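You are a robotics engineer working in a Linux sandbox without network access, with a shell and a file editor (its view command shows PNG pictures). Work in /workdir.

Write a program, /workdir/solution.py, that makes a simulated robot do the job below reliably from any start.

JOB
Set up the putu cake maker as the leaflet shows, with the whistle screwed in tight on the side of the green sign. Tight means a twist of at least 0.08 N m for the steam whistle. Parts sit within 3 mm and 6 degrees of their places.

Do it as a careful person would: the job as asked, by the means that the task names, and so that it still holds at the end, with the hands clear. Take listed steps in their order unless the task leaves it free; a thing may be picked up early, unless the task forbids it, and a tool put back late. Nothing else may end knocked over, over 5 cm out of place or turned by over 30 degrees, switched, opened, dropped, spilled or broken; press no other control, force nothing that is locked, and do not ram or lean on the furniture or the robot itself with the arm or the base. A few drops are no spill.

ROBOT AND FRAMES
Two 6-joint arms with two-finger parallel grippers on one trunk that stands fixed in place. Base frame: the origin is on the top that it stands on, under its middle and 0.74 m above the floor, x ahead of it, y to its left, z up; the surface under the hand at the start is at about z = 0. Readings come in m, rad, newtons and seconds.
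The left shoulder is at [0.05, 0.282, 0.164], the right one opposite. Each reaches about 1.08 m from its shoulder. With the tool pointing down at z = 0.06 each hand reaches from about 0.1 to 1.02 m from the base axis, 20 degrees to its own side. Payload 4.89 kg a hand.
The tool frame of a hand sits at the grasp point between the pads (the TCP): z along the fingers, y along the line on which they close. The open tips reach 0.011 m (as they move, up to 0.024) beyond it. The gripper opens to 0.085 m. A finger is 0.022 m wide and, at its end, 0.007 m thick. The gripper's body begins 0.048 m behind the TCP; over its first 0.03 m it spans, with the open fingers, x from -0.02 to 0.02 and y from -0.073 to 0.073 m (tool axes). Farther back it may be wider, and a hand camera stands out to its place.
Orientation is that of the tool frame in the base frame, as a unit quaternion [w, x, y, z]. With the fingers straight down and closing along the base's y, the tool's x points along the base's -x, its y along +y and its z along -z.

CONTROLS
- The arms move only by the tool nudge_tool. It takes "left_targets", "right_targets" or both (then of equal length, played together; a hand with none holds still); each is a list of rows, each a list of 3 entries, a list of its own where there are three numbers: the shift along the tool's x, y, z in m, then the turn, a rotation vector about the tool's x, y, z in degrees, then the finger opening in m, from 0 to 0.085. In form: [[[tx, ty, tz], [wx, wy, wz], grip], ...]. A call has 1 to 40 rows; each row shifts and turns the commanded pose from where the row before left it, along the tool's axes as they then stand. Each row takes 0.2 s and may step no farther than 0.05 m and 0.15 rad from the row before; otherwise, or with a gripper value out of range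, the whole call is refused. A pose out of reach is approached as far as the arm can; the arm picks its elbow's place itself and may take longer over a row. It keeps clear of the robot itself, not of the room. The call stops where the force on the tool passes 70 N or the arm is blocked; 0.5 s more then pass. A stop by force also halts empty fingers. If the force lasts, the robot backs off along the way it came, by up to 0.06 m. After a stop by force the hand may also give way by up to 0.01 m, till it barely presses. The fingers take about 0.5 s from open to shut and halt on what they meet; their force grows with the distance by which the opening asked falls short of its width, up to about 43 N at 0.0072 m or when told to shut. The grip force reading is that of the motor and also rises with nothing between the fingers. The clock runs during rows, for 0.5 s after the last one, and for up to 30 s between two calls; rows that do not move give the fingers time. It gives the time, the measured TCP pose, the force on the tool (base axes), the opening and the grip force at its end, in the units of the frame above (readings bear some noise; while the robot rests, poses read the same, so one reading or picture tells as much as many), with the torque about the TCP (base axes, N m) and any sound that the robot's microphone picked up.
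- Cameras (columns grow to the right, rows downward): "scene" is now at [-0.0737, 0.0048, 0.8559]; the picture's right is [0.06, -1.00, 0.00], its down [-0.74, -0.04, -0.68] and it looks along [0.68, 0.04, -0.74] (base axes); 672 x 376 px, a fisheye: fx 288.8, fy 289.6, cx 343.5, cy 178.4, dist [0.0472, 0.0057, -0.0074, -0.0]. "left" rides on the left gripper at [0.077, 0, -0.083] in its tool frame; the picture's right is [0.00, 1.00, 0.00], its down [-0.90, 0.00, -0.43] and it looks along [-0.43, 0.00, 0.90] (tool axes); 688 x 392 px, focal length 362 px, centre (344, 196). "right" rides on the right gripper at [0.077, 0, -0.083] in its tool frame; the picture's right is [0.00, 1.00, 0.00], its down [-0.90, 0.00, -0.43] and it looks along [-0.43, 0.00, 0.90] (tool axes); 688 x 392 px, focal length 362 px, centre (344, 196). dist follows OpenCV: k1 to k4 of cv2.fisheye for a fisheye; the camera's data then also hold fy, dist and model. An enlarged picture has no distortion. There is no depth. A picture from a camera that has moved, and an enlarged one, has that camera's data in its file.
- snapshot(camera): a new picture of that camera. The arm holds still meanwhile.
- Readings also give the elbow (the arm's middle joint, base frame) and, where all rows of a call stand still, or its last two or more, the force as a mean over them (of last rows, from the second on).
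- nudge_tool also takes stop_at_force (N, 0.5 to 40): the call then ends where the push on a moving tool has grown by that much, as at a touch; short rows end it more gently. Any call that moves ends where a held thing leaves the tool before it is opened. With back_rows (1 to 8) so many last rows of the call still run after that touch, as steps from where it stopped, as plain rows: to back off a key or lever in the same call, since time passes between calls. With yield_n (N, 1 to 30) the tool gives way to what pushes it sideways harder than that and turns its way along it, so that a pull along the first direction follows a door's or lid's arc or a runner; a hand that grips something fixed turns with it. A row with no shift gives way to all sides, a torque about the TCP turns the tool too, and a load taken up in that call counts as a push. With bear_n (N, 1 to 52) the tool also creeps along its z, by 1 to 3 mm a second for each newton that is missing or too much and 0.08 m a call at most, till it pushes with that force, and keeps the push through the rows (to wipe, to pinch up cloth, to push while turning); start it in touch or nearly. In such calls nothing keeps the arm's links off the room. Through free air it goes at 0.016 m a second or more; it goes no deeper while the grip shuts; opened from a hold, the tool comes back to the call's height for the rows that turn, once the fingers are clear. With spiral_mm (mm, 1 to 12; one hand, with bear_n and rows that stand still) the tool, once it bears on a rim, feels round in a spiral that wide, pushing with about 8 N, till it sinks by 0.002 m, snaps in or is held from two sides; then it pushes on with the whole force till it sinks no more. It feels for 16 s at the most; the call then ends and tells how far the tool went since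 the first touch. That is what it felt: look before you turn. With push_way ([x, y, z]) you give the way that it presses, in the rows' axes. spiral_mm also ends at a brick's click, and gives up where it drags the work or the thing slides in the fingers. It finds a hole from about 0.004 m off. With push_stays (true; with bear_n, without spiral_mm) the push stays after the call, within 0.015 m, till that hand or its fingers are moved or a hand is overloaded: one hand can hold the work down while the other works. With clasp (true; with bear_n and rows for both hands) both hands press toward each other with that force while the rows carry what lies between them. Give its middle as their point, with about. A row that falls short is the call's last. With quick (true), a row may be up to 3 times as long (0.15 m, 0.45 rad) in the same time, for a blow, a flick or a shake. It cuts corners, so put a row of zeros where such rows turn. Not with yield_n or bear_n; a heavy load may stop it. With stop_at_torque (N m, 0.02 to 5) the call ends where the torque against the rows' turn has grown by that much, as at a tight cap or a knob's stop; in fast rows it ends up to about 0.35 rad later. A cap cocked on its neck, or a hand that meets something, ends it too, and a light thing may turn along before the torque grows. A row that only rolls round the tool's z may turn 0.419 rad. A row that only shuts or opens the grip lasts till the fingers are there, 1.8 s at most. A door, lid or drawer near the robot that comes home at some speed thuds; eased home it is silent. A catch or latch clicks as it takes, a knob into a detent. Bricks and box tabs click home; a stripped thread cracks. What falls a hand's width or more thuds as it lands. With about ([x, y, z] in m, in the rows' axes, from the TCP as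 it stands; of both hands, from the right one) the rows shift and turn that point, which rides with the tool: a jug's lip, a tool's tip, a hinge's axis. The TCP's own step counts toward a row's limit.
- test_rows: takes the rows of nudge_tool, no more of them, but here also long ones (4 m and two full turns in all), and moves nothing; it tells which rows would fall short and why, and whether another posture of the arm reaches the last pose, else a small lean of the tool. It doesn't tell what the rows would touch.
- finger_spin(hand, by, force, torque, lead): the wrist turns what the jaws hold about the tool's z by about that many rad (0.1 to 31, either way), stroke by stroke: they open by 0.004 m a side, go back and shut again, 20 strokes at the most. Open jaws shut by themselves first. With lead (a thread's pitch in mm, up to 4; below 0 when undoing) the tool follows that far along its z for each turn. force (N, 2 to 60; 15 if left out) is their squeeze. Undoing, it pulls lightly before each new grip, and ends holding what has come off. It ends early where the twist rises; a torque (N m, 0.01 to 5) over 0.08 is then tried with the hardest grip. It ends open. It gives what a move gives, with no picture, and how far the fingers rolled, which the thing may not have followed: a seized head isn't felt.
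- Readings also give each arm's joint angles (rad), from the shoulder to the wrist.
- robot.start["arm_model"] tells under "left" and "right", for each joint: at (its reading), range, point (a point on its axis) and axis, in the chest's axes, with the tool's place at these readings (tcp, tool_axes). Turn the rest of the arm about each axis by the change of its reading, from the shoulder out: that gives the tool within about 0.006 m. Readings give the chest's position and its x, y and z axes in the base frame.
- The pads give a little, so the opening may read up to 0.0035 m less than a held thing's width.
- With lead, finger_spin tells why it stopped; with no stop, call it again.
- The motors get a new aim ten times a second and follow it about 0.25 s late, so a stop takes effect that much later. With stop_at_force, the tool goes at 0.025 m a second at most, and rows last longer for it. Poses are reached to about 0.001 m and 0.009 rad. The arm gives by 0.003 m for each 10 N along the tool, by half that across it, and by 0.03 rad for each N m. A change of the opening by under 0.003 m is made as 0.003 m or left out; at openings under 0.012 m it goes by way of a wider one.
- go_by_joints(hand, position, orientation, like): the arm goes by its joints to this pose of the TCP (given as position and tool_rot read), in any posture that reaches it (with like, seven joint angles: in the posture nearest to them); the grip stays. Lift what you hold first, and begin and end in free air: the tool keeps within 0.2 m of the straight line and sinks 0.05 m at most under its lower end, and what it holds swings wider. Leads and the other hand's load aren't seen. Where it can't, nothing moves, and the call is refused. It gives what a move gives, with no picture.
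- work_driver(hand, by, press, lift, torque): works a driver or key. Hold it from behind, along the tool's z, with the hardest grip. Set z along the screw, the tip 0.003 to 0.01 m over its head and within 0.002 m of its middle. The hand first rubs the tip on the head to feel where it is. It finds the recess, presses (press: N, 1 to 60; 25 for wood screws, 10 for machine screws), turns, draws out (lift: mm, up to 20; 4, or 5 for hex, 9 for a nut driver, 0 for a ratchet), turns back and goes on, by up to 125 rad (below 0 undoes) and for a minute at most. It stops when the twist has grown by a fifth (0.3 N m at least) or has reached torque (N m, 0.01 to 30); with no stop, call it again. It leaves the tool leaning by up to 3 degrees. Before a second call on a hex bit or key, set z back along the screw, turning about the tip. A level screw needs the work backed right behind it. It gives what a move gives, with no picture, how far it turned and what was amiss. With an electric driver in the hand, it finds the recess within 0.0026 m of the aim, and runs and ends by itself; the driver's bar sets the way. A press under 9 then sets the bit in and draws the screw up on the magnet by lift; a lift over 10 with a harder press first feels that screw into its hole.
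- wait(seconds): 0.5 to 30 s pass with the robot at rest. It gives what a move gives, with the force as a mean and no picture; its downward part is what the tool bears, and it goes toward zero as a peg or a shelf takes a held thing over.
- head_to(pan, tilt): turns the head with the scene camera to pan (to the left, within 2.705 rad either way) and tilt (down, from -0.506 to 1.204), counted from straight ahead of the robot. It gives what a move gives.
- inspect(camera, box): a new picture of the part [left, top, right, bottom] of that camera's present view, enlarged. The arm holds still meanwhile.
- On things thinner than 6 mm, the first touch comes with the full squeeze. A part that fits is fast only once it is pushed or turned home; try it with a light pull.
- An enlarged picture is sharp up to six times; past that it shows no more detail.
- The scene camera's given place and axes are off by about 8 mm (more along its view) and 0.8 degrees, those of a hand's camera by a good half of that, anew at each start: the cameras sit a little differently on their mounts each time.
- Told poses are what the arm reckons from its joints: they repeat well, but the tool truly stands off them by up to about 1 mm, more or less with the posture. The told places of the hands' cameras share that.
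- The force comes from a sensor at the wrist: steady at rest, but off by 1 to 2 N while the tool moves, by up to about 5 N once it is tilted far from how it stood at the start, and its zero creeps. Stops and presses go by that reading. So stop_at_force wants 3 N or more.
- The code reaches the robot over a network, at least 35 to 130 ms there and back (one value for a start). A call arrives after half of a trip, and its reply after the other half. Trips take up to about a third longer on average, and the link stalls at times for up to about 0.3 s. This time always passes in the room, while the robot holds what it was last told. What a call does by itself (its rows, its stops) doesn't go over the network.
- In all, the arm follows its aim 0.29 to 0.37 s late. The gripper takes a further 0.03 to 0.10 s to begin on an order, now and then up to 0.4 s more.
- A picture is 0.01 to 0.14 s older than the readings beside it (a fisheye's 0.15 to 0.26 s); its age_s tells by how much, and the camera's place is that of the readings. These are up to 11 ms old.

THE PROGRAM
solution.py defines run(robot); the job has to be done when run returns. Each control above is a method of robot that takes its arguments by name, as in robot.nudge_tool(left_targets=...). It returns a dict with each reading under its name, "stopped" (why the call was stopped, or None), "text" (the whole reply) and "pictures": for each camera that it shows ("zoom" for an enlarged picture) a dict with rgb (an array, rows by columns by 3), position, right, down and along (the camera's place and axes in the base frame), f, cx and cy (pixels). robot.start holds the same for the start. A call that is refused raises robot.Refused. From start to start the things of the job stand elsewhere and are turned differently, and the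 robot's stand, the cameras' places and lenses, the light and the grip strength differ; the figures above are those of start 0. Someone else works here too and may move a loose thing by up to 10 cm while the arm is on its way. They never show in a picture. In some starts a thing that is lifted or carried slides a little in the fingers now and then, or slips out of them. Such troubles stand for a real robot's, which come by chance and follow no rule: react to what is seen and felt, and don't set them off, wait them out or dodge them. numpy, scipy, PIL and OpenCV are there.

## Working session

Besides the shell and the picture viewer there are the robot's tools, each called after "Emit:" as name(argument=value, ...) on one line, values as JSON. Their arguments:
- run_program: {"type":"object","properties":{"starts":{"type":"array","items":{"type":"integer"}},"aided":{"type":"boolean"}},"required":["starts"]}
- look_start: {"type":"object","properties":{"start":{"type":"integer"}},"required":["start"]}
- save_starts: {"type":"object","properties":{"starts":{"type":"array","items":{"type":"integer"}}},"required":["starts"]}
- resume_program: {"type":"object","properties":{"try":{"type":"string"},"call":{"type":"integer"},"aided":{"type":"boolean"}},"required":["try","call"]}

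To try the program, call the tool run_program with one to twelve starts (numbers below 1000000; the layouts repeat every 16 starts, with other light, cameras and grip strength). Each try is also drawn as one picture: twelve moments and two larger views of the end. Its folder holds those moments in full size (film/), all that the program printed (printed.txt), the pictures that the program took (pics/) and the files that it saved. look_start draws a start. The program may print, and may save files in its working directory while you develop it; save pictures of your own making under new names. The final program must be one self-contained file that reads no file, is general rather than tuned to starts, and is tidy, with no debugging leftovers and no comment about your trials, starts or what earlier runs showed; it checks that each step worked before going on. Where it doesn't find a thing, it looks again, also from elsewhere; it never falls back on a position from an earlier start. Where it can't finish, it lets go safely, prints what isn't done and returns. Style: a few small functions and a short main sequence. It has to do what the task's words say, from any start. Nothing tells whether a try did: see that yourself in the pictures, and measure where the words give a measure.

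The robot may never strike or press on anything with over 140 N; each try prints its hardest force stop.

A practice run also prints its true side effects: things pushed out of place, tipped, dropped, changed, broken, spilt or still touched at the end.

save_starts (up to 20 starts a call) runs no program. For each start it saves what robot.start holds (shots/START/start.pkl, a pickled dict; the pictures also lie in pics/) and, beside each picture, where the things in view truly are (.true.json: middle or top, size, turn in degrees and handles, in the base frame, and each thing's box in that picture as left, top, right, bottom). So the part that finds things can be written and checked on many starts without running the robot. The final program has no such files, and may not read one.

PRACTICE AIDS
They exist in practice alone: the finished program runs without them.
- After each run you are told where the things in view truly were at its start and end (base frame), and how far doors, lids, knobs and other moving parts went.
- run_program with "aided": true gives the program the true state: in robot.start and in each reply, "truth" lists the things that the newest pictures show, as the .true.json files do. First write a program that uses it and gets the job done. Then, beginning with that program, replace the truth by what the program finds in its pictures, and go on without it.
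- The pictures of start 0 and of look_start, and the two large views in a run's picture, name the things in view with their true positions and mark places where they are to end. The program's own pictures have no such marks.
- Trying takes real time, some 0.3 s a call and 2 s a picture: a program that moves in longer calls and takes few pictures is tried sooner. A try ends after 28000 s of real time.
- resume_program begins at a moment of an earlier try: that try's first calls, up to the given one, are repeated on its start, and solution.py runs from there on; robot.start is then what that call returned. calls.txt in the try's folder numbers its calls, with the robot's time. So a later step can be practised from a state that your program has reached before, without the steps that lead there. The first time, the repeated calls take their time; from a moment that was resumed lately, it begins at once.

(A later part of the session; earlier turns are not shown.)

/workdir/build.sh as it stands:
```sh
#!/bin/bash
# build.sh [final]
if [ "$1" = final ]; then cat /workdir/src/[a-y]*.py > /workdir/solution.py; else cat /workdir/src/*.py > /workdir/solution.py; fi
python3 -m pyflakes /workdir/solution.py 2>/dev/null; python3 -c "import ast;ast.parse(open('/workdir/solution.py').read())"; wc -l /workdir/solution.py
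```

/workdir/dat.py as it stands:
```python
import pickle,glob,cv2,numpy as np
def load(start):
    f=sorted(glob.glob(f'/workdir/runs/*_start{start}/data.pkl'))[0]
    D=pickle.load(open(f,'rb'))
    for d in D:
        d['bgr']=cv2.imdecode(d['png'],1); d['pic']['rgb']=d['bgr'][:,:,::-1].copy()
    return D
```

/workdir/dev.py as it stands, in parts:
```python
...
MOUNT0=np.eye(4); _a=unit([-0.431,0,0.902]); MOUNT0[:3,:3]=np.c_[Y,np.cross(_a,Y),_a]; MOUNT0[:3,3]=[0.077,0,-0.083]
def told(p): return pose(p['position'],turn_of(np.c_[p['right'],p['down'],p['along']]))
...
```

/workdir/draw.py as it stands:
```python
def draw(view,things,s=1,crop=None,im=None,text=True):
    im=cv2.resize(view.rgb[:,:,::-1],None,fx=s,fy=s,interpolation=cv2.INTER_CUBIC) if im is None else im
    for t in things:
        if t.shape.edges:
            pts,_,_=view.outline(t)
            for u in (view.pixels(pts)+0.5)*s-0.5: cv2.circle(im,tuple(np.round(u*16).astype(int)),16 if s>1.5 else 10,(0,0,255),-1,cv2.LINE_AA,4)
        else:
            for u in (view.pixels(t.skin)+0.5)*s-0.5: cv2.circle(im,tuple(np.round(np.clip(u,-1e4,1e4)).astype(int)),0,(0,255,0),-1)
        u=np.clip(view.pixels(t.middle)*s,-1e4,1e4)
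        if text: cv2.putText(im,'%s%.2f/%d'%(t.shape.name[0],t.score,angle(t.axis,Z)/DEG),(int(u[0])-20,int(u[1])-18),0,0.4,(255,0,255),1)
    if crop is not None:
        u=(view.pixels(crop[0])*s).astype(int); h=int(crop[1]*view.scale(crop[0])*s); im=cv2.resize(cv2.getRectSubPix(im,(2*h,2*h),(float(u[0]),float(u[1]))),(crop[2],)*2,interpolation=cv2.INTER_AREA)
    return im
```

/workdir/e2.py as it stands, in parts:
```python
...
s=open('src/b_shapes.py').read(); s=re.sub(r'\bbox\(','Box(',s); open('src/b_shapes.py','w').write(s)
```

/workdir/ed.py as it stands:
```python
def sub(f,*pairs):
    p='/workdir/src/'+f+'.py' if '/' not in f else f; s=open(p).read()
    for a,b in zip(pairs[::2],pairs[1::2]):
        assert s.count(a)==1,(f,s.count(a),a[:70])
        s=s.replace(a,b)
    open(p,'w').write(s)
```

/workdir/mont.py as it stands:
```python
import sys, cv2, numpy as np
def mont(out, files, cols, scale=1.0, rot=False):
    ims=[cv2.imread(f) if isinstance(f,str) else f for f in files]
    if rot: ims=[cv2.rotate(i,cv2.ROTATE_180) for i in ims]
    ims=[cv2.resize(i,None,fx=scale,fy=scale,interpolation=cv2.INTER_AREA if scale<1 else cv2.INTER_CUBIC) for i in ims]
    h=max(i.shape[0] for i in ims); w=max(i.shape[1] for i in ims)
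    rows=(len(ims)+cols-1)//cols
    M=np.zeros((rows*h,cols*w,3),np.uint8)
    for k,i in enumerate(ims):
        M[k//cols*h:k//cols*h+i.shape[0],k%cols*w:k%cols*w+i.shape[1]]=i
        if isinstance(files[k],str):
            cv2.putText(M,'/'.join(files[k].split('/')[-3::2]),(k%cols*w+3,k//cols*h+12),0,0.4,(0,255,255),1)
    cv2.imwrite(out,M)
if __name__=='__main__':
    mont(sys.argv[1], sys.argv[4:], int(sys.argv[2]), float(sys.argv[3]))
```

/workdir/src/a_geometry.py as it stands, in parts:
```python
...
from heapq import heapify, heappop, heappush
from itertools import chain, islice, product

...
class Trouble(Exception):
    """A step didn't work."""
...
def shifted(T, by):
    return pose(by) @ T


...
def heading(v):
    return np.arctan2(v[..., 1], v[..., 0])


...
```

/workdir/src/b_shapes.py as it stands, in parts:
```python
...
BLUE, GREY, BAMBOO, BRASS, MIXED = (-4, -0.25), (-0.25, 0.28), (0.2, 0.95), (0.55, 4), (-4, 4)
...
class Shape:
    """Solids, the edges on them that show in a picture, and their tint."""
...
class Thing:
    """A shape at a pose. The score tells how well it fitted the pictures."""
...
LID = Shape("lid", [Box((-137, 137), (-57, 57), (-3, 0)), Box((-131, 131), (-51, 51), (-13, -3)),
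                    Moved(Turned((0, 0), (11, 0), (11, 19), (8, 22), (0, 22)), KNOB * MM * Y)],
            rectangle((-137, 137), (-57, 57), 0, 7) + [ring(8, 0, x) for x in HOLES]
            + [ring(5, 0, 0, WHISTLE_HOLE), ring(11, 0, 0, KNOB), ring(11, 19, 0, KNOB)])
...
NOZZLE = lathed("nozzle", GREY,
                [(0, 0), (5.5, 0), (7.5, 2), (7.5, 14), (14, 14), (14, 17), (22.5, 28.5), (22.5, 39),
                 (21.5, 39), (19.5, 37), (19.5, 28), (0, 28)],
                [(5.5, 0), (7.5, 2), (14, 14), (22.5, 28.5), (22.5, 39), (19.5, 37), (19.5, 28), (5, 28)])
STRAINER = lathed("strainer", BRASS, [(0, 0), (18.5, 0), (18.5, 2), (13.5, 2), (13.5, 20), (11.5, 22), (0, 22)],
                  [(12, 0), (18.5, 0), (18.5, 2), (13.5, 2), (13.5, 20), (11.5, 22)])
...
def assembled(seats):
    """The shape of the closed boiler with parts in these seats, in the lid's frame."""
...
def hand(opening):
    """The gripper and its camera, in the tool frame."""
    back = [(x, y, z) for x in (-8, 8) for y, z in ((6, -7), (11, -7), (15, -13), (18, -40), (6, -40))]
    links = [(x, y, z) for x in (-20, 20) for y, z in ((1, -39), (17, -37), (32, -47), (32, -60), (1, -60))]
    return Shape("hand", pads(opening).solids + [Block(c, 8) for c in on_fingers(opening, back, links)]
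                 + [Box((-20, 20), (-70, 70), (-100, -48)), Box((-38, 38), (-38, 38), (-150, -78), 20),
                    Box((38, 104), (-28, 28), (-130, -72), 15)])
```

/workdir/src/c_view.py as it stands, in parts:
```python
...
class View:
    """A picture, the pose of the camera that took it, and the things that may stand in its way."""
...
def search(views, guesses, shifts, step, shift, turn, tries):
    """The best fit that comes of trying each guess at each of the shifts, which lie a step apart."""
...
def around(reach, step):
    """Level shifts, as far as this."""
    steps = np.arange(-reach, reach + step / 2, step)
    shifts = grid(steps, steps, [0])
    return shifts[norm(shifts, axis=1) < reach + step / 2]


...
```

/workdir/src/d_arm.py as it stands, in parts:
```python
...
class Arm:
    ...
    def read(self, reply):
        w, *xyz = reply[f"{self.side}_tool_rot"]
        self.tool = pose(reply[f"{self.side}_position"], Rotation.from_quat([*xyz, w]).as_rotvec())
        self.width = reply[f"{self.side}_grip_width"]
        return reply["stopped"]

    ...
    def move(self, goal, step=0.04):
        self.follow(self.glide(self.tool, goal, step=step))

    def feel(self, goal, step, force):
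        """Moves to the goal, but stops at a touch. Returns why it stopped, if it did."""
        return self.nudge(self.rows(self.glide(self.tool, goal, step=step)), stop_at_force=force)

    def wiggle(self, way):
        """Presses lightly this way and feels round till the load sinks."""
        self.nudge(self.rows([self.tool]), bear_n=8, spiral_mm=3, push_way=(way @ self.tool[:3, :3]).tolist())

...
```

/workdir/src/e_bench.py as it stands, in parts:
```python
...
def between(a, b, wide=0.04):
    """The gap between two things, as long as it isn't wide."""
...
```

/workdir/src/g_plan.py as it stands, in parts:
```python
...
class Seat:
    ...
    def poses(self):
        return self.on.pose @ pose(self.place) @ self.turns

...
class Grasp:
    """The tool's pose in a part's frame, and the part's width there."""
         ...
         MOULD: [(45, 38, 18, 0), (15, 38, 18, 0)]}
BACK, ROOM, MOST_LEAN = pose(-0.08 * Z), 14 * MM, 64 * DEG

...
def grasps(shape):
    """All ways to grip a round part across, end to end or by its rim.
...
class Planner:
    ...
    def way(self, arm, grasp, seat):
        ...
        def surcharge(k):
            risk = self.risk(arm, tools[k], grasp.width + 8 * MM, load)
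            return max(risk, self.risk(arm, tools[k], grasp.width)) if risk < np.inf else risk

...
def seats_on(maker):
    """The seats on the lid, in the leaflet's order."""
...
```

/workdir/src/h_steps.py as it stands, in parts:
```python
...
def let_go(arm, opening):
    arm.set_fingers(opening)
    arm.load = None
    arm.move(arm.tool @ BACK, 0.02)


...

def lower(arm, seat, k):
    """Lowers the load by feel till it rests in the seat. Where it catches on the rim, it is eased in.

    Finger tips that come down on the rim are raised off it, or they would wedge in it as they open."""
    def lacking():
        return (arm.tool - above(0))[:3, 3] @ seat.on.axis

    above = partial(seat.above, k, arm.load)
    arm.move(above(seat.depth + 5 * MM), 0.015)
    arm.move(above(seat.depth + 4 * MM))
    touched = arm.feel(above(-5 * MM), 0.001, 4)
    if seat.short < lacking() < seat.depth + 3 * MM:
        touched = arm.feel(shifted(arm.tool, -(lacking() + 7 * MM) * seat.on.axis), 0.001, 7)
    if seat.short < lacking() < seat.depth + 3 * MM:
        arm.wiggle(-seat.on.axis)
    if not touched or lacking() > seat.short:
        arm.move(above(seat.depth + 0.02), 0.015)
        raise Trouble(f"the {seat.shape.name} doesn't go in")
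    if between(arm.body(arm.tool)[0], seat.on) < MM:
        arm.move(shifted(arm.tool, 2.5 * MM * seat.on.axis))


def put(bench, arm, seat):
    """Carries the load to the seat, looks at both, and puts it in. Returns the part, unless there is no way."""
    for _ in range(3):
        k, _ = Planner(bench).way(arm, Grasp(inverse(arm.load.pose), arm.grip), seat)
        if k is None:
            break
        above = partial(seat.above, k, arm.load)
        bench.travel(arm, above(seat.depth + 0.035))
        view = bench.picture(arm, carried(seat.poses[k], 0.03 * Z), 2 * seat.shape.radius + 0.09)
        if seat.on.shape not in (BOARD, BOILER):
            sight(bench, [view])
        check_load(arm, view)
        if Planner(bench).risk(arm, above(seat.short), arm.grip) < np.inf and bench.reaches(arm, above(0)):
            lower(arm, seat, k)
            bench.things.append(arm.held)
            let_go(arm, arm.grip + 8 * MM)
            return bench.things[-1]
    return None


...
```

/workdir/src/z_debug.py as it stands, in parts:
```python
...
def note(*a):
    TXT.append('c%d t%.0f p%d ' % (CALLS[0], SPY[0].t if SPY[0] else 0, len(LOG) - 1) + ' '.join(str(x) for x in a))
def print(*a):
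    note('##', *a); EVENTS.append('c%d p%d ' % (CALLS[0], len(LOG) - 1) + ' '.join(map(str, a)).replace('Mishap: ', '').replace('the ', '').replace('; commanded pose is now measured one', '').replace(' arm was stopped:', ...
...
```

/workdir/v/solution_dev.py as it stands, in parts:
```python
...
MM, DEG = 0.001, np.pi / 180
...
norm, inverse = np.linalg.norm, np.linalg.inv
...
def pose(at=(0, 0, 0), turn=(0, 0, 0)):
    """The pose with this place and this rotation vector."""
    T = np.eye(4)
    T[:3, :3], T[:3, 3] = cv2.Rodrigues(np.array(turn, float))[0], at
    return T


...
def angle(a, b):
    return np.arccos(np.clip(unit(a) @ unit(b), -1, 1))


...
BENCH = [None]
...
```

```bash
cd /workdir && export OMP_NUM_THREADS=1 && python - <<'EOF'
from dev import *
import json
for r,ns in (('045_start318',(323,332,340)),('042_start302',(302,311,320))):
    for n in ns:
        f=glob.glob(f'runs/{r}/pics/{n}_*.json')
        if not f: print(r,n,'none'); continue
        p=json.load(open(f[0])); T=told(p)@inverse(MOUNT0)
        print(r,n,(T[:3,3]*1e3).round(1),'lean',round(angle(T[:3,2],-Z)/DEG),'z',T[:3,2].round(2),'y',T[:3,1].round(2))
# gaps of the hand to the nozzle for strainer grasps, closed at full depth etc.
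m=Thing(LID,pose()); seats=seats_on(m); M=Thing(assembled(seats[:5]),pose()); s=seats[8]
seen=set()
for g in grasps(STRAINER):
    key=(round(angle(g.pose[:3,2],-Z)/DEG),round(g.width*1e3),round(g.cost,2))
    if key in seen or key[0]>64 or key[1]!=27: continue
    seen.add(key)
    def gap(w,h): return between(Thing(hand(round(w,3)),pose(h*MM*Z)@s.poses[0]@g.pose),Thing(NOZZLE,seats[4].poses[0]))*1e3
    print(key,'closed',[round(gap(g.width,h),1) for h in (0,2,4,6,7.5,10)],'open',[round(gap(g.width+8*MM,h),1) for h in (0,2,4,6,7.5,10)])
EOF
```

```text
045_start318 323 [175.4 247.7 105.3] lean 30 z [-0.24  0.43 -0.87] y [0.38 0.87 0.33]
045_start318 332 [ 304.1 -167.9  177.9] lean 60 z [-0.07 -0.86 -0.5 ] y [-1.    0.08 -0.  ]
045_start318 340 [ 309.6 -101.1  175.7] lean 60 z [-0.08 -0.86 -0.51] y [-1.    0.09 -0.  ]
042_start302 302 none
042_start302 311 none
042_start302 320 [ 308.1 -105.8  175. ] lean 58 z [-0.09 -0.85 -0.52] y [-0.99  0.11 -0.01]
(15, 27, 0.0) closed [np.float64(-2.1), np.float64(-2.1), np.float64(-1.2), np.float64(-0.8), np.float64(0.2), np.float64(2.5)] open [np.float64(-3.3), np.float64(-3.3), np.float64(-2.4), np.float64(-0.4), np.float64(1.0), np.float64(3.4)]
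(0, 27, 0.0) closed [np.float64(-2.1), np.float64(-1.5), np.float64(-0.8), np.float64(0.5), np.float64(2.0), np.float64(4.5)] open [np.float64(-3.3), np.float64(-2.8), np.float64(-0.8), np.float64(1.2), np.float64(2.7), np.float64(5.2)]
(45, 27, 0.91) closed [np.float64(-2.7), np.float64(-2.1), np.float64(-1.6), np.float64(-0.8), np.float64(-0.2), np.float64(2.2)] open [np.float64(-3.3), np.float64(-3.3), np.float64(-3.3), np.float64(-1.3), np.float64(0.2), np.float64(2.7)]
(30, 27, 0.91) closed [np.float64(-2.1), np.float64(-2.0), np.float64(-1.4), np.float64(0.0), np.float64(0.9), np.float64(3.3)] open [np.float64(-3.3), np.float64(-3.3), np.float64(-1.6), np.float64(0.1), np.float64(1.4), np.float64(3.8)]
(15, 27, 0.91) closed [np.float64(-2.1), np.float64(-1.4), np.float64(-0.5), np.float64(1.0), np.float64(2.5), np.float64(5.0)] open [np.float64(-3.3), np.float64(-1.8), np.float64(0.0), np.float64(2.0), np.float64(3.5), np.float64(5.9)]
(0, 27, 0.91) closed [np.float64(-1.2), np.float64(-0.8), np.float64(1.0), np.float64(3.0), np.float64(4.5), np.float64(7.0)] open [np.float64(-2.3), np.float64(-0.3), np.float64(1.7), np.float64(3.7), np.float64(5.2), np.float64(7.7)]
(60, 27, 1.5) closed [np.float64(-1.5), np.float64(-0.8), np.float64(0.6), np.float64(2.0), np.float64(3.5), np.float64(5.6)] open [np.float64(-3.0), np.float64(-1.3), np.float64(0.4), np.float64(2.2), np.float64(3.6), np.float64(6.0)]
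(45, 27, 1.5) closed [np.float64(-1.0), np.float64(-0.3), np.float64(1.5), np.float64(3.5), np.float64(5.0), np.float64(7.5)] open [np.float64(-2.0), np.float64(0.0), np.float64(2.0), np.float64(4.0), np.float64(5.5), np.float64(8.0)]
(30, 27, 1.5) closed [np.float64(-0.5), np.float64(0.7), np.float64(2.6), np.float64(4.3), np.float64(5.6), np.float64(8.1)] open [np.float64(-0.7), np.float64(1.2), np.float64(3.1), np.float64(5.0), np.float64(6.3), np.float64(8.6)]
(15, 27, 1.5) closed [np.float64(0.2), np.float64(2.0), np.float64(4.0), np.float64(6.0), np.float64(7.5), np.float64(9.8)] open [np.float64(1.0), np.float64(3.0), np.float64(4.9), np.float64(6.9), np.float64(8.3), np.float64(10.7)]
(0, 27, 1.5) closed [np.float64(2.0), np.float64(4.0), np.float64(6.0), np.float64(7.8), np.float64(9.3), np.float64(11.8)] open [np.float64(2.7), np.float64(4.7), np.float64(6.7), np.float64(8.5), np.float64(10.0), np.float64(12.5)]
```

```bash
cd /workdir && export OMP_NUM_THREADS=1 && python - <<'EOF'
from ed import sub
sub('src/a_geometry.py','import chain, islice, product','import chain, islice, product, takewhile')
sub('src/g_plan.py','BACK, ROOM, MOST_LEAN = pose(-0.08 * Z), 14 * MM, 64 * DEG','''# How much wider than a part the fingers open to take it, and to let it go.
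ROOM, SLACK = 14 * MM, 8 * MM
BACK, MOST_LEAN = pose(-0.08 * Z), 64 * DEG''','grasp.width + 8 * MM, load','grasp.width + SLACK, load')
s=open('src/h_steps.py').read()
a=s.index('def lower('); b=s.index('def put(')
s=s[:a]+'''def lower(arm, seat, k):
    """Lowers the load by feel till it rests in the seat. Where it catches on the rim, it is eased in.

    It goes no deeper than leaves the finger tips room to open, or they would wedge in the seat."""
    def lacking():
        return (arm.tool - above(0))[:3, 3] @ seat.on.axis

    def roomy(height):
        return between(Thing(hand(round(arm.grip + SLACK, 3)), above(height)), seat.on) > MM

    above = partial(seat.above, k, arm.load)
    lowest = min(takewhile(roomy, np.arange(seat.short, -7 * MM, -MM / 2)), default=seat.short)
    short = max(seat.short, lowest + 1.5 * MM)
    arm.move(above(seat.depth + 5 * MM), 0.015)
    arm.move(above(seat.depth + 4 * MM))
    touched = arm.feel(above(lowest), 0.001, 4)
    if short < lacking() < seat.depth + 3 * MM:
        touched = arm.feel(shifted(arm.tool, (lowest - lacking()) * seat.on.axis), 0.001, 7)
    if short < lacking() < seat.depth + 3 * MM:
        arm.wiggle(-seat.on.axis)
    if lacking() > short or (lacking() < -4 * MM and not touched):
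        arm.move(above(seat.depth + 0.02), 0.015)
        raise Trouble(f"the {seat.shape.name} doesn't go in")
    if lacking() < lowest - MM:
        arm.move(shifted(arm.tool, (lowest - lacking()) * seat.on.axis))


'''+s[b:]
s=s.replace('let_go(arm, arm.grip + 8 * MM)','let_go(arm, arm.grip + SLACK)')
open('src/h_steps.py','w').write(s)
EOF
cat > t55.py <<'EOF'
from dev import *
import json
r='045_start318'; m=Thing(LID,pose((0.192,-0.178,0.09),-5*DEG*Z))
for f in sorted(glob.glob(f'runs/{r}/pics/*.json')):
    n=int(f.split('/')[-1][:3])
    if n not in (193,298,320,332,347,358,361,398,405,409,417,426,435,444,455,464,475,482,488,494): continue
    p=json.load(open(f)); rgb=cv2.imread(f.replace('.json','.png'))[:,:,::-1].astype(np.float32)
    v=View(rgb,told(p),p['f'],(p['cx']-.5,p['cy']-.5))
    sh=Shape('l',LID.solids,LID.edges,MIXED)
    t=search([v],[Thing(sh,m.pose@pose(turn=y*DEG*Z)) for y in range(-8,9,2)],around(0.024,2*MM),2*MM,6*MM,0.02,4)
    print(n,(t.pose[:2,3]*1e3).round(),'%.1f s%.2f'%(heading(t.pose[:3,0])/DEG,t.score),end='; ')
EOF
python t55.py
```

```text
193 [ 168. -184.] -13.0 s0.00; 298 [ 202. -175.] -5.1 s0.15; 320 [ 189. -178.] -5.1 s0.32; 332 [ 192. -178.] -8.3 s0.16; 347 [ 204. -168.] -1.4 s0.44; 358 [ 205. -170.] -1.0 s0.55; 361 [ 205. -170.] -1.0 s0.62; 398 [ 207. -175.] -1.1 s0.56; 405 [ 210. -175.] -1.0 s0.19; 409 [ 168. -184.] -13.0 s0.00; 417 [ 168. -184.] -13.0 s0.00; 426 [ 168. -184.] -13.0 s0.00; 435 [ 168. -184.] -13.0 s0.00; 444 [ 168. -184.] -13.0 s0.00; 455 [ 216. -170.] -1.2 s0.17; 464 [ 210. -170.] -1.3 s0.18; 475 [ 200. -169.] -1.8 s0.20; 482 [ 202. -166.] -1.4 s0.19; 488 [ 203. -169.] -5.1 s0.26; 494 [ 205. -170.] -1.2 s0.29; 
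```

```bash
cd /workdir && export OMP_NUM_THREADS=1 && cat > src/zz_test.py <<'EOF'

# forced situations
_grasps = grasps
def grasps(shape):
    g = _grasps(shape)
    if shape is STRAINER and BENCH[0] and not BENCH[0].mishaps and len(BENCH[0].filled) in (5, 7, 8):
        want = {5: 45, 7: 30, 8: 60}[len(BENCH[0].filled)]
        return [Grasp(x.pose, x.width, x.cost - 8 * (abs(angle(x.pose[:3, 2], -Z) / DEG - want) < 1 and x.width < 0.03)) for x in g]
    return g
_lower = lower
def lower(arm, seat, k):
    _lower(arm, seat, k)
    note('released', seat.shape.name, 'short %.1f' % ((arm.tool - seat.above(k, arm.load, 0))[2, 3] * 1e3), 'lean %.0f' % (angle(arm.tool[:3, 2], -Z) / DEG), SPY[0].force)
EOF
awk 'length>120{print FILENAME": "FNR}' src/[a-y]*.py; python kin.py 14 | cut -c1-250; ./build.sh
```

```text
14 bR(3/3)>0 lR(0/0)>0 wR(0/14)>14>0 nR(0/0)>0 nR(0/14)>14 nR(48/33)>14 nL(60/17)>45 sR(0/0)>0 sL(0/14)>15 sL(0/0)>0 sL(0/0)>0 mR(0/29)>29 mR(0/0)>0 mR(0/0)>0 mR(0/14)>14 cpu 44 sim 388
1763 /workdir/solution.py
```

Emit:
run_program(starts=[318,302,319,320,315], aided=true)

```text
start 318: the program ran to its end; ended at 922 s after 455 calls; force stops 0; side effects: none; picture: runs/046_start318/film.png
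truly, at the start (base frame, m): putu boiler middle [0.129, -0.192, 0.047], turned -5.0 degrees; boiler lid middle [0.428, -0.037, 0.03], turned -91.0 degrees; putu bamboo mould middle [0.205, -0.308, 0.042], turned -136.0 degrees; steam nozzle middle [0.296, 0.169, 0.034], turned -91.0 degrees; brass strainer middle [0.377, 0.31, 0.023], turned -31.0 degrees; putu bamboo mould middle [0.305, -0.444, 0.042], turned -138.0 degrees; steam nozzle middle [0.385, 0.129, 0.029], turned -167.0 degrees; brass strainer middle [0.303, 0.242, 0.023], turned -23.0 degrees; putu bamboo mould middle [0.341, -0.321, 0.042], turned -127.0 degrees; steam nozzle middle [0.492, 0.179, 0.027], turned 50.0 degrees; brass strainer middle [0.482, 0.256, 0.023], turned 97.0 degrees; putu bamboo mould middle [0.428, -0.29, 0.042], turned -163.0 degrees; steam whistle middle [0.29, -0.346, 0.049], turned -91.0 degrees; blue work board middle [0.333, -0.036, 0.014], turned -91.0 degrees; putu cake maker leaflet middle [0.625, 0.215, 0.133], turned -90.0 degrees
truly, at the end (base frame, m): putu boiler middle [0.193, -0.179, 0.05], turned -7.0 degrees; boiler lid middle [0.193, -0.178, 0.095], turned -7.0 degrees; steam nozzle middle [0.15, -0.173, 0.096], turned -23.0 degrees; brass strainer middle [0.236, -0.182, 0.115], turned 83.0 degrees; putu bamboo mould middle [0.089, -0.165, 0.136], turned -98.0 degrees; steam nozzle middle [0.088, -0.166, 0.096], turned -85.0 degrees; brass strainer middle [0.15, -0.172, 0.115], turned -39.0 degrees; putu bamboo mould middle [0.297, -0.191, 0.136], turned -129.0 degrees; steam nozzle middle [0.236, -0.183, 0.096], turned 7.0 degrees; putu bamboo mould middle [0.15, -0.173, 0.136], turned -120.0 degrees; steam nozzle middle [0.298, -0.191, 0.096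], turned -18.0 degrees; brass strainer middle [0.297, -0.191, 0.115], turned 103.0 degrees; putu bamboo mould middle [0.236, -0.182, 0.136], turned -170.0 degrees; steam whistle middle [0.188, -0.218, 0.111], turned -94.0 degrees
c103 p36 whistle is no longer where it was.; c250 p68 right arm has no clear way.; c279 p77 strainer doesn't sit.; c453 p109 The putu cake maker is set up.
real 1836 s, cpu 215 s, sim 922 s, calls 455, pictures 110

start 302: the program ran to its end; ended at 903 s after 454 calls; force stops 0; side effects: none; picture: runs/046_start302/film.png
truly, at the start (base frame, m): putu boiler middle [0.129, -0.192, 0.047], turned -5.0 degrees; boiler lid middle [0.428, -0.037, 0.03], turned -91.0 degrees; steam nozzle middle [0.26, 0.327, 0.032], turned 89.0 degrees; putu bamboo mould middle [0.205, -0.308, 0.042], turned -136.0 degrees; steam nozzle middle [0.296, 0.169, 0.034], turned -91.0 degrees; brass strainer middle [0.377, 0.31, 0.023], turned -31.0 degrees; putu bamboo mould middle [0.305, -0.444, 0.042], turned -138.0 degrees; steam nozzle middle [0.385, 0.129, 0.029], turned -167.0 degrees; brass strainer middle [0.303, 0.242, 0.023], turned -23.0 degrees; putu bamboo mould middle [0.341, -0.321, 0.042], turned -127.0 degrees; steam nozzle middle [0.492, 0.179, 0.027], turned 50.0 degrees; brass strainer middle [0.482, 0.256, 0.023], turned 97.0 degrees; putu bamboo mould middle [0.428, -0.29, 0.042], turned -163.0 degrees; steam whistle middle [0.29, -0.346, 0.049], turned -91.0 degrees; putu cake maker leaflet middle [0.625, 0.215, 0.133], turned -90.0 degrees; blue work board middle [0.333, -0.036, 0.014], turned -91.0 degrees
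truly, at the end (base frame, m): putu boiler middle [0.199, -0.177, 0.05], turned -5.0 degrees; boiler lid middle [0.198, -0.177, 0.095], turned -5.0 degrees; steam nozzle middle [0.154, -0.172, 0.096], turned -51.0 degrees; brass strainer middle [0.303, -0.185, 0.115], turned 98.0 degrees; putu bamboo mould middle [0.093, -0.167, 0.136], turned -110.0 degrees; steam nozzle middle [0.093, -0.167, 0.096], turned -94.0 degrees; brass strainer middle [0.154, -0.172, 0.115], turned -17.0 degrees; putu bamboo mould middle [0.241, -0.18, 0.136], turned -142.0 degrees; steam nozzle middle [0.242, -0.18, 0.096], turned 115.0 degrees; putu bamboo mould middle [0.303, -0.185, 0.136], turned -110.0 degrees; steam nozzle middle [0.303, -0.186, 0.096], turned -16.0 degrees; brass strainer middle [0.241, -0.18, 0.115], turned 14.0 degrees; putu bamboo mould middle [0.155, -0.172, 0.136], turned 177.0 degrees; steam whistle middle [0.195, -0.217, 0.111], turned -63.0 degrees
c58 p22 boiler doesn't slide.; c228 p55 right arm has no clear way.; c256 p63 right arm has no clear way.; c353 p79 right row 8 (right hand): held thing left tool.; c428 p95 mould is no longer where it was.; c452 p103 The putu cake maker is set up.
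real 1754 s, cpu 213 s, sim 903 s, calls 454, pictures 104

start 319: the program ran to its end; ended at 797 s after 407 calls; force stops 0; side effects: none; picture: runs/046_start319/film.png
truly, at the start (base frame, m): putu boiler middle [0.198, -0.19, 0.05], turned 140.0 degrees; boiler lid middle [0.532, -0.191, 0.028], turned -171.0 degrees; steam nozzle middle [0.23, 0.274, 0.032], turned -144.0 degrees; brass strainer middle [0.155, 0.239, 0.019], turned 64.0 degrees; putu bamboo mould middle [0.191, -0.39, 0.042], turned 118.0 degrees; steam nozzle middle [0.341, 0.277, 0.032], turned -163.0 degrees; brass strainer middle [0.494, 0.01, 0.023], turned -148.0 degrees; putu bamboo mould middle [0.411, -0.33, 0.042], turned 156.0 degrees; steam nozzle middle [0.385, 0.172, 0.027], turned 180.0 degrees; brass strainer middle [0.47, 0.163, 0.023], turned -49.0 degrees; putu bamboo mould middle [0.351, -0.448, 0.042], turned -21.0 degrees; steam nozzle middle [0.488, 0.288, 0.032], turned 32.0 degrees; brass strainer middle [0.485, 0.093, 0.023], turned 173.0 degrees; putu bamboo mould middle [0.492, -0.374, 0.042], turned -51.0 degrees; steam whistle middle [0.295, -0.39, 0.049], turned -90.0 degrees; putu cake maker leaflet middle [0.635, 0.16, 0.133], turned -90.0 degrees
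truly, at the end (base frame, m): putu boiler middle [0.198, -0.19, 0.05], turned 140.0 degrees; boiler lid middle [0.198, -0.191, 0.095], turned 140.0 degrees; steam nozzle middle [0.278, -0.259, 0.096], turned 85.0 degrees; brass strainer middle [0.164, -0.163, 0.115], turned -165.0 degrees; putu bamboo mould middle [0.231, -0.218, 0.136], turned 78.0 degrees; steam nozzle middle [0.231, -0.219, 0.096], turned 156.0 degrees; brass strainer middle [0.278, -0.259, 0.115], turned 127.0 degrees; putu bamboo mould middle [0.277, -0.259, 0.136], turned 161.0 degrees; steam nozzle middle [0.117, -0.122, 0.096], turned -82.0 degrees; brass strainer middle [0.116, -0.122, 0.115], turned 31.0 degrees; putu bamboo mould middle [0.164, -0.162, 0.136], turned -16.0 degrees; steam nozzle middle [0.164, -0.162, 0.096], turned -128.0 degrees; brass strainer middle [0.231, -0.218, 0.115], turned 152.0 degrees; putu bamboo mould middle [0.117, -0.121, 0.136], turned -46.0 degrees; steam whistle middle [0.223, -0.16, 0.111], turned -82.0 degrees
c292 p59 strainer doesn't go in.; c405 p81 The putu cake maker is set up.
real 1483 s, cpu 151 s, sim 797 s, calls 407, pictures 82

start 320: the program ran to its end; ended at 760 s after 403 calls; force stops 0; side effects: none; picture: runs/046_start320/film.png
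truly, at the start (base frame, m): putu boiler middle [0.212, -0.15, 0.05], turned -81.0 degrees; boiler lid middle [0.533, -0.195, 0.028], turned 169.0 degrees; steam nozzle middle [0.225, 0.22, 0.032], turned 123.0 degrees; brass strainer middle [0.171, 0.08, 0.02], turned 179.0 degrees; putu bamboo mould middle [0.217, -0.458, 0.042], turned 60.0 degrees; steam nozzle middle [0.31, 0.075, 0.034], turned -90.0 degrees; brass strainer middle [0.441, 0.01, 0.023], turned 136.0 degrees; putu bamboo mould middle [0.338, -0.379, 0.042], turned 151.0 degrees; steam nozzle middle [0.381, 0.116, 0.032], turned -113.0 degrees; brass strainer middle [0.448, 0.142, 0.023], turned -84.0 degrees; putu bamboo mould middle [0.327, -0.495, 0.042], turned 39.0 degrees; steam nozzle middle [0.359, 0.232, 0.032], turned -22.0 degrees; brass strainer middle [0.457, 0.247, 0.023], turned -89.0 degrees; putu bamboo mould middle [0.498, -0.402, 0.042], turned -146.0 degrees; steam whistle middle [0.31, -0.44, 0.049], turned -90.0 degrees; putu cake maker leaflet middle [0.635, 0.11, 0.133], turned -90.0 degrees
truly, at the end (base frame, m): putu boiler middle [0.235, -0.14, 0.05], turned -81.0 degrees; boiler lid middle [0.235, -0.14, 0.095], turned -81.0 degrees; steam nozzle middle [0.253, -0.244, 0.096], turned 161.0 degrees; brass strainer middle [0.242, -0.182, 0.115], turned -96.0 degrees; putu bamboo mould middle [0.228, -0.095, 0.136], turned 24.0 degrees; steam nozzle middle [0.218, -0.035, 0.096], turned -95.0 degrees; brass strainer middle [0.218, -0.035, 0.115], turned -168.0 degrees; putu bamboo mould middle [0.218, -0.035, 0.136], turned 145.0 degrees; steam nozzle middle [0.228, -0.096, 0.096], turned -44.0 degrees; brass strainer middle [0.253, -0.243, 0.115], turned -45.0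 degrees; putu bamboo mould middle [0.243, -0.182, 0.136], turned 63.0 degrees; steam nozzle middle [0.242, -0.183, 0.096], turned -118.0 degrees; brass strainer middle [0.228, -0.096, 0.115], turned -93.0 degrees; putu bamboo mould middle [0.253, -0.243, 0.136], turned 178.0 degrees; steam whistle middle [0.196, -0.146, 0.111], turned -49.0 degrees
c166 p41 fingers missed nozzle.; c401 p83 The putu cake maker is set up.
real 1439 s, cpu 138 s, sim 760 s, calls 403, pictures 84

start 315: the program ran to its end; ended at 803 s after 425 calls; force stops 0; side effects: none; picture: runs/046_start315/film.png
truly, at the start (base frame, m): putu boiler middle [0.275, -0.13, 0.05], turned -90.0 degrees; boiler lid middle [0.43, -0.13, 0.03], turned -90.0 degrees; steam nozzle middle [0.254, 0.227, 0.032], turned -99.0 degrees; brass strainer middle [0.178, 0.09, 0.023], turned 173.0 degrees; putu bamboo mould middle [0.227, -0.384, 0.042], turned -116.0 degrees; steam nozzle middle [0.296, 0.075, 0.034], turned -90.0 degrees; brass strainer middle [0.357, 0.14, 0.023], turned -76.0 degrees; putu bamboo mould middle [0.502, -0.406, 0.042], turned -96.0 degrees; steam nozzle middle [0.358, 0.217, 0.032], turned 96.0 degrees; brass strainer middle [0.469, 0.236, 0.023], turned 174.0 degrees; putu bamboo mould middle [0.395, -0.46, 0.042], turned -78.0 degrees; steam nozzle middle [0.448, 0.075, 0.034], turned -90.0 degrees; brass strainer middle [0.486, 0.164, 0.023], turned 108.0 degrees; putu bamboo mould middle [0.426, -0.382, 0.042], turned -173.0 degrees; steam whistle middle [0.295, -0.44, 0.049], turned -90.0 degrees; putu cake maker leaflet middle [0.627, 0.107, 0.133], turned -90.0 degrees
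truly, at the end (base frame, m): putu boiler middle [0.275, -0.13, 0.05], turned -90.0 degrees; boiler lid middle [0.275, -0.13, 0.095], turned -90.0 degrees; steam nozzle middle [0.275, -0.174, 0.096], turned -174.0 degrees; brass strainer middle [0.274, -0.023, 0.115], turned -156.0 degrees; putu bamboo mould middle [0.274, -0.023, 0.136], turned -133.0 degrees; steam nozzle middle [0.274, -0.024, 0.096], turned -149.0 degrees; brass strainer middle [0.275, -0.085, 0.115], turned -77.0 degrees; putu bamboo mould middle [0.276, -0.236, 0.136], turned -141.0 degrees; steam nozzle middle [0.276, -0.236, 0.096], turned -116.0 degrees; brass strainer middle [0.276, -0.236, 0.115], turned 157.0 degrees; putu bamboo mould middle [0.275, -0.175, 0.136], turned -77.0 degrees; steam nozzle middle [0.275, -0.086, 0.096], turned -30.0 degrees; brass strainer middle [0.275, -0.174, 0.115], turned 48.0 degrees; putu bamboo mould middle [0.275, -0.085, 0.136], turned 143.0 degrees; steam whistle middle [0.235, -0.13, 0.111], turned -88.0 degrees
c65 p25 right row 5 (right hand): held thing left tool.; c201 p50 left row 7 (left hand): held thing left tool.; c328 p72 mould doesn't go in.; c423 p90 The putu cake maker is set up.
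real 1547 s, cpu 153 s, sim 803 s, calls 425, pictures 91
```

```bash
cd /workdir; for r in runs/046_*; do echo -n "${r:14}: "; grep released $r/log.txt | awk '{printf "%s%s/%s ", substr($5,1,1),$7,$9}'; echo; done; F='grep -vE identify|raised|sight'; $F runs/046_start318/log.txt | cut -c1-160 | awk '{c=substr($1,2)+0} (c>=262&&c<=292)'; echo; $F runs/046_start319/log.txt | cut -c1-200 | awk '{c=substr($1,2)+0} c>=281&&c<=292'; echo; $F runs/046_start315/log.txt | cut -c1-200 | awk '{c=substr($1,2)+0} c>=318&&c<=328'
```

```text
302: l0.5/1 w3.8/12 n-0.6/0 n-0.2/15 n2.8/45 n0.2/44 s3.5/45 s5.2/14 s7.6/30 s5.5/58 m-0.6/30 m-0.3/0 m-0.7/16 m0.5/30 
315: l0.3/0 w3.4/15 n-0.3/1 n-0.4/0 n0.4/1 n-0.7/45 s4.5/44 s5.5/0 s6.4/31 s4.7/60 m0.4/32 m-1.7/0 m-2.5/0 m0.1/1 
318: l0.4/0 w2.6/13 n-4.6/1 n0.4/15 n-0.6/32 n0.3/45 s3.5/45 s6.2/1 s-1.2/31 s4.1/58 s5.4/60 m-1.0/30 m-1.0/2 m-3.6/0 m-0.9/14 
319: l2.9/0 w3.8/15 n-0.4/0 n-0.2/1 n0.1/16 n-0.5/30 s4.5/45 s5.5/1 s0.1/29 s-0.0/29 s5.9/29 s6.2/58 m-0.7/1 m0.0/30 m-0.8/1 m-2.3/1 
320: l0.6/0 w3.5/15 n0.1/1 n0.1/0 n-0.1/0 n-0.2/45 s3.7/44 s-0.6/1 s6.9/1 s7.0/29 s5.5/60 m-0.5/1 m-1.3/26 m-0.9/15 m0.1/1 
c264 t576 p74 scanned [314. 262.   0.] mmmmsss
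c264 t576 p74 ======== fill strainer
c269 t592 p75 recheck False strainer [  87.9 -168.3  114.7] tilt 0 yaw -5.6 score 0.00 moved [0. 0. 0.] 0.0 deg err [  28.9   -4.3 -115.3] (true tilt 45)
c269 t592 p75 sits False [ 0.  -3.1 -0.2] 0.1 deg
c272 t598 p76 load strainer [  87.5 -166.   161.9] tilt 1 yaw -66.6 score 0.37 slid [-0.1 -0.3 -0.1] 0.7 deg err [ 0.5 -1.  -0.1] (true tilt 0)
c276 t605 p76    feel went [  0.8   0.4 -11.1] short of goal [ 0.6  0.3 -0. ] [0.9, 1.7, 1.2]
c276 t605 p76 released strainer short 3.5 lean 45 [0.9, 1.7, 1.2]
c278 t608 p76 put strainer  [-106.    0.   14.] [0.5 0.2 3.4]
c279 t608 p77 recheck False strainer [  88.4 -165.8  118.1] tilt 0 yaw -66.7 score 0.31 moved [0. 0. 0.] 0.0 deg err [1.4 0.2 3.1] (true tilt 0)
c279 t608 p77 sits False [1.8 0.5 3.2] 0.1 deg
c279 t608 p77 ## Mishap: the strainer doesn't sit.
c288 t624 p80 scanned [  53. -162.    0.] mmmmssss
c288 t624 p80 ======== fill strainer
c291 t630 p81 recheck True strainer [  86.  -165.2  116.3] tilt 1 yaw -66.8 score 0.44 moved [-2.3  0.9 -1.8] 1.4 deg err [-1.   0.8  1.3] (true tilt 0)
c291 t630 p81 sits True [-0.9  0.2  1.2] 1.0 deg
c291 t630 p81 ======== fill strainer

c282 t581 p58 reached right lean 60 grasp [ -0.  -17.3  27. ] slant 60 w 0.027
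c284 t584 p58 took strainer grip 26.9 -> 26.9
c287 t589 p59 load strainer [ 119.4 -122.6  161.8] tilt 1 yaw 80.2 score 0.52 slid [ 0.5  0.7 -0.4] 0.8 deg err [ 0.4 -0.6 -0.2] (true tilt 0)
c291 t595 p59    feel went [ 0.   0.1 -0.8] short of goal [0.4 0.4 7.8] [-0.1, 2.2, 1.2]
c292 t596 p59 ## Mishap: the strainer doesn't go in.

c318 t608 p71 reached right lean 31 grasp [ 2.4  0.6 49.2] slant 30 w 0.038
c320 t611 p71 took mould grip 36.3 -> 36.3
c323 t615 p72 load mould [275.5 -25.1 183.3] tilt 7 yaw -29.9 score 0.33 slid [-5.3  0.1  6.6] 7.4 deg err [ -1.5   0.9 -10.7] (true tilt 3)
c327 t627 p72    feel went [  0.4   0.  -30.5] short of goal [ 0.4  0.  -0.1] [-0.2, 0.7, 1.1]
c328 t629 p72 ## Mishap: the mould doesn't go in.
```

```bash
cd /workdir && export OMP_NUM_THREADS=1 && mv src/zz_test.py old/zz_test2.py && ./build.sh final && cp -r src old/src_ctx11b && cp solution.py old/solution_ctx11b.py && awk 'length>120{print FILENAME": "FNR}' solution.py; grep -nE "open\(|pickle|truth|TEST|debug|start [0-9]" solution.py; sed -n '/^def grasps/,/^def awkwardness/p;/^def take_neighbour/,/^def set_down/p' solution.py
```

```text
1646 /workdir/solution.py
def grasps(shape):
    """All ways to grip a round part across, end to end or by its rim.

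    The lid is gripped by its knob, the open boiler by a wall and the closed one by a handle."""
    if shape.name == "maker":
        return [Grasp(end @ pose(np.array([148, 0, -30]) * MM, slant * DEG * Y) @ DOWN @ spin @ pose(-tip(0.05) * Z),
                      0.05) for end, spin, slant in product(spins(2), spins(2), (23, 35))]
    walls = [turn @ pose(53.5 * MM * Y) @ spin for turn, spin in product(spins(2), repeat=2)]
    found, frames = [], {BOILER: walls, LID: pose(KNOB * MM * Y) @ spins(24)}.get(shape, spins(24))
    for (height, width, bite, cost), less, slant in product(GRIPS[shape], (0, 2.5, 6, 10), range(-165, 181, 15)):
        G = pose(height * MM * Z, slant * DEG * Y) @ DOWN @ pose(((bite - less) * MM - tip(width * MM)) * Z)
        if bite - less > 2 and between(Thing(hand((width + 2) * MM), frames[0] @ G), Thing(shape, pose())) > 0.6 * MM:
            found += [Grasp(frame @ G, width * MM, cost + 2 * less / bite) for frame in frames]
    if length := {WHISTLE: 59 * MM, MOULD: 60 * MM}.get(shape):
        ends = pose(shape.middle, np.pi / 2 * X) @ pose((5 * MM - tip(length)) * Z)
        found += [Grasp(frame @ ends @ spin, length, 3) for frame in frames for spin in spins(2)]
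    for slant, side in product((-1, 0, 1), (-1, 1)) if shape is NOZZLE else ():
        rim = pose(np.array([0, 20 * side, 30]) * MM, 47 * slant * DEG * Y) @ DOWN @ pose([slant / 100, 0, -tip(0)])
        found += [Grasp(frame @ rim, 6 * MM, 3.5) for frame in frames]
    return found


def awkwardness(arm, tools):
def take_neighbour(bench, things, gap):
    """Picks up a part of another kind that is this near to one of the things. Returns the arm, if it did."""
    for part in bench.all(*PARTS):
        if any(part.shape is not thing.shape and between(part, thing) < gap for thing in things):
            if arm := grip(bench, part, next(resting_places(bench, part))):
                return lift(bench, arm, part)
    return None


def fetch(bench, seat):
    """Picks up a part for the seat, or else one that is in its way. Returns the arm."""
    if arm := take_neighbour(bench, [Thing(seat.shape, seat.poses[0])], 5 * MM):
        return arm
    for part in candidates(bench, seat):
        if arm := grip(bench, part, seat):
            return lift(bench, arm, part)
        view = bench.picture(bench.face(part.middle, 0.25), part.middle, 2 * part.shape.radius + 0.07)
        if not recheck(bench, view, part) and part.shape in PARTS:
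            bench.things.remove(part)
    if arm := take_neighbour(bench, bench.all(seat.shape), 0.02):
        return arm
    make_room(bench, [part for part in bench.all(seat.shape)
                      if part.middle[2] < 0.06 and bench.maker.distance(part.middle) < 0.09][:1])
    raise Trouble(f"there was no way to grip a {seat.shape.name}")


def set_down(bench, arm):
```

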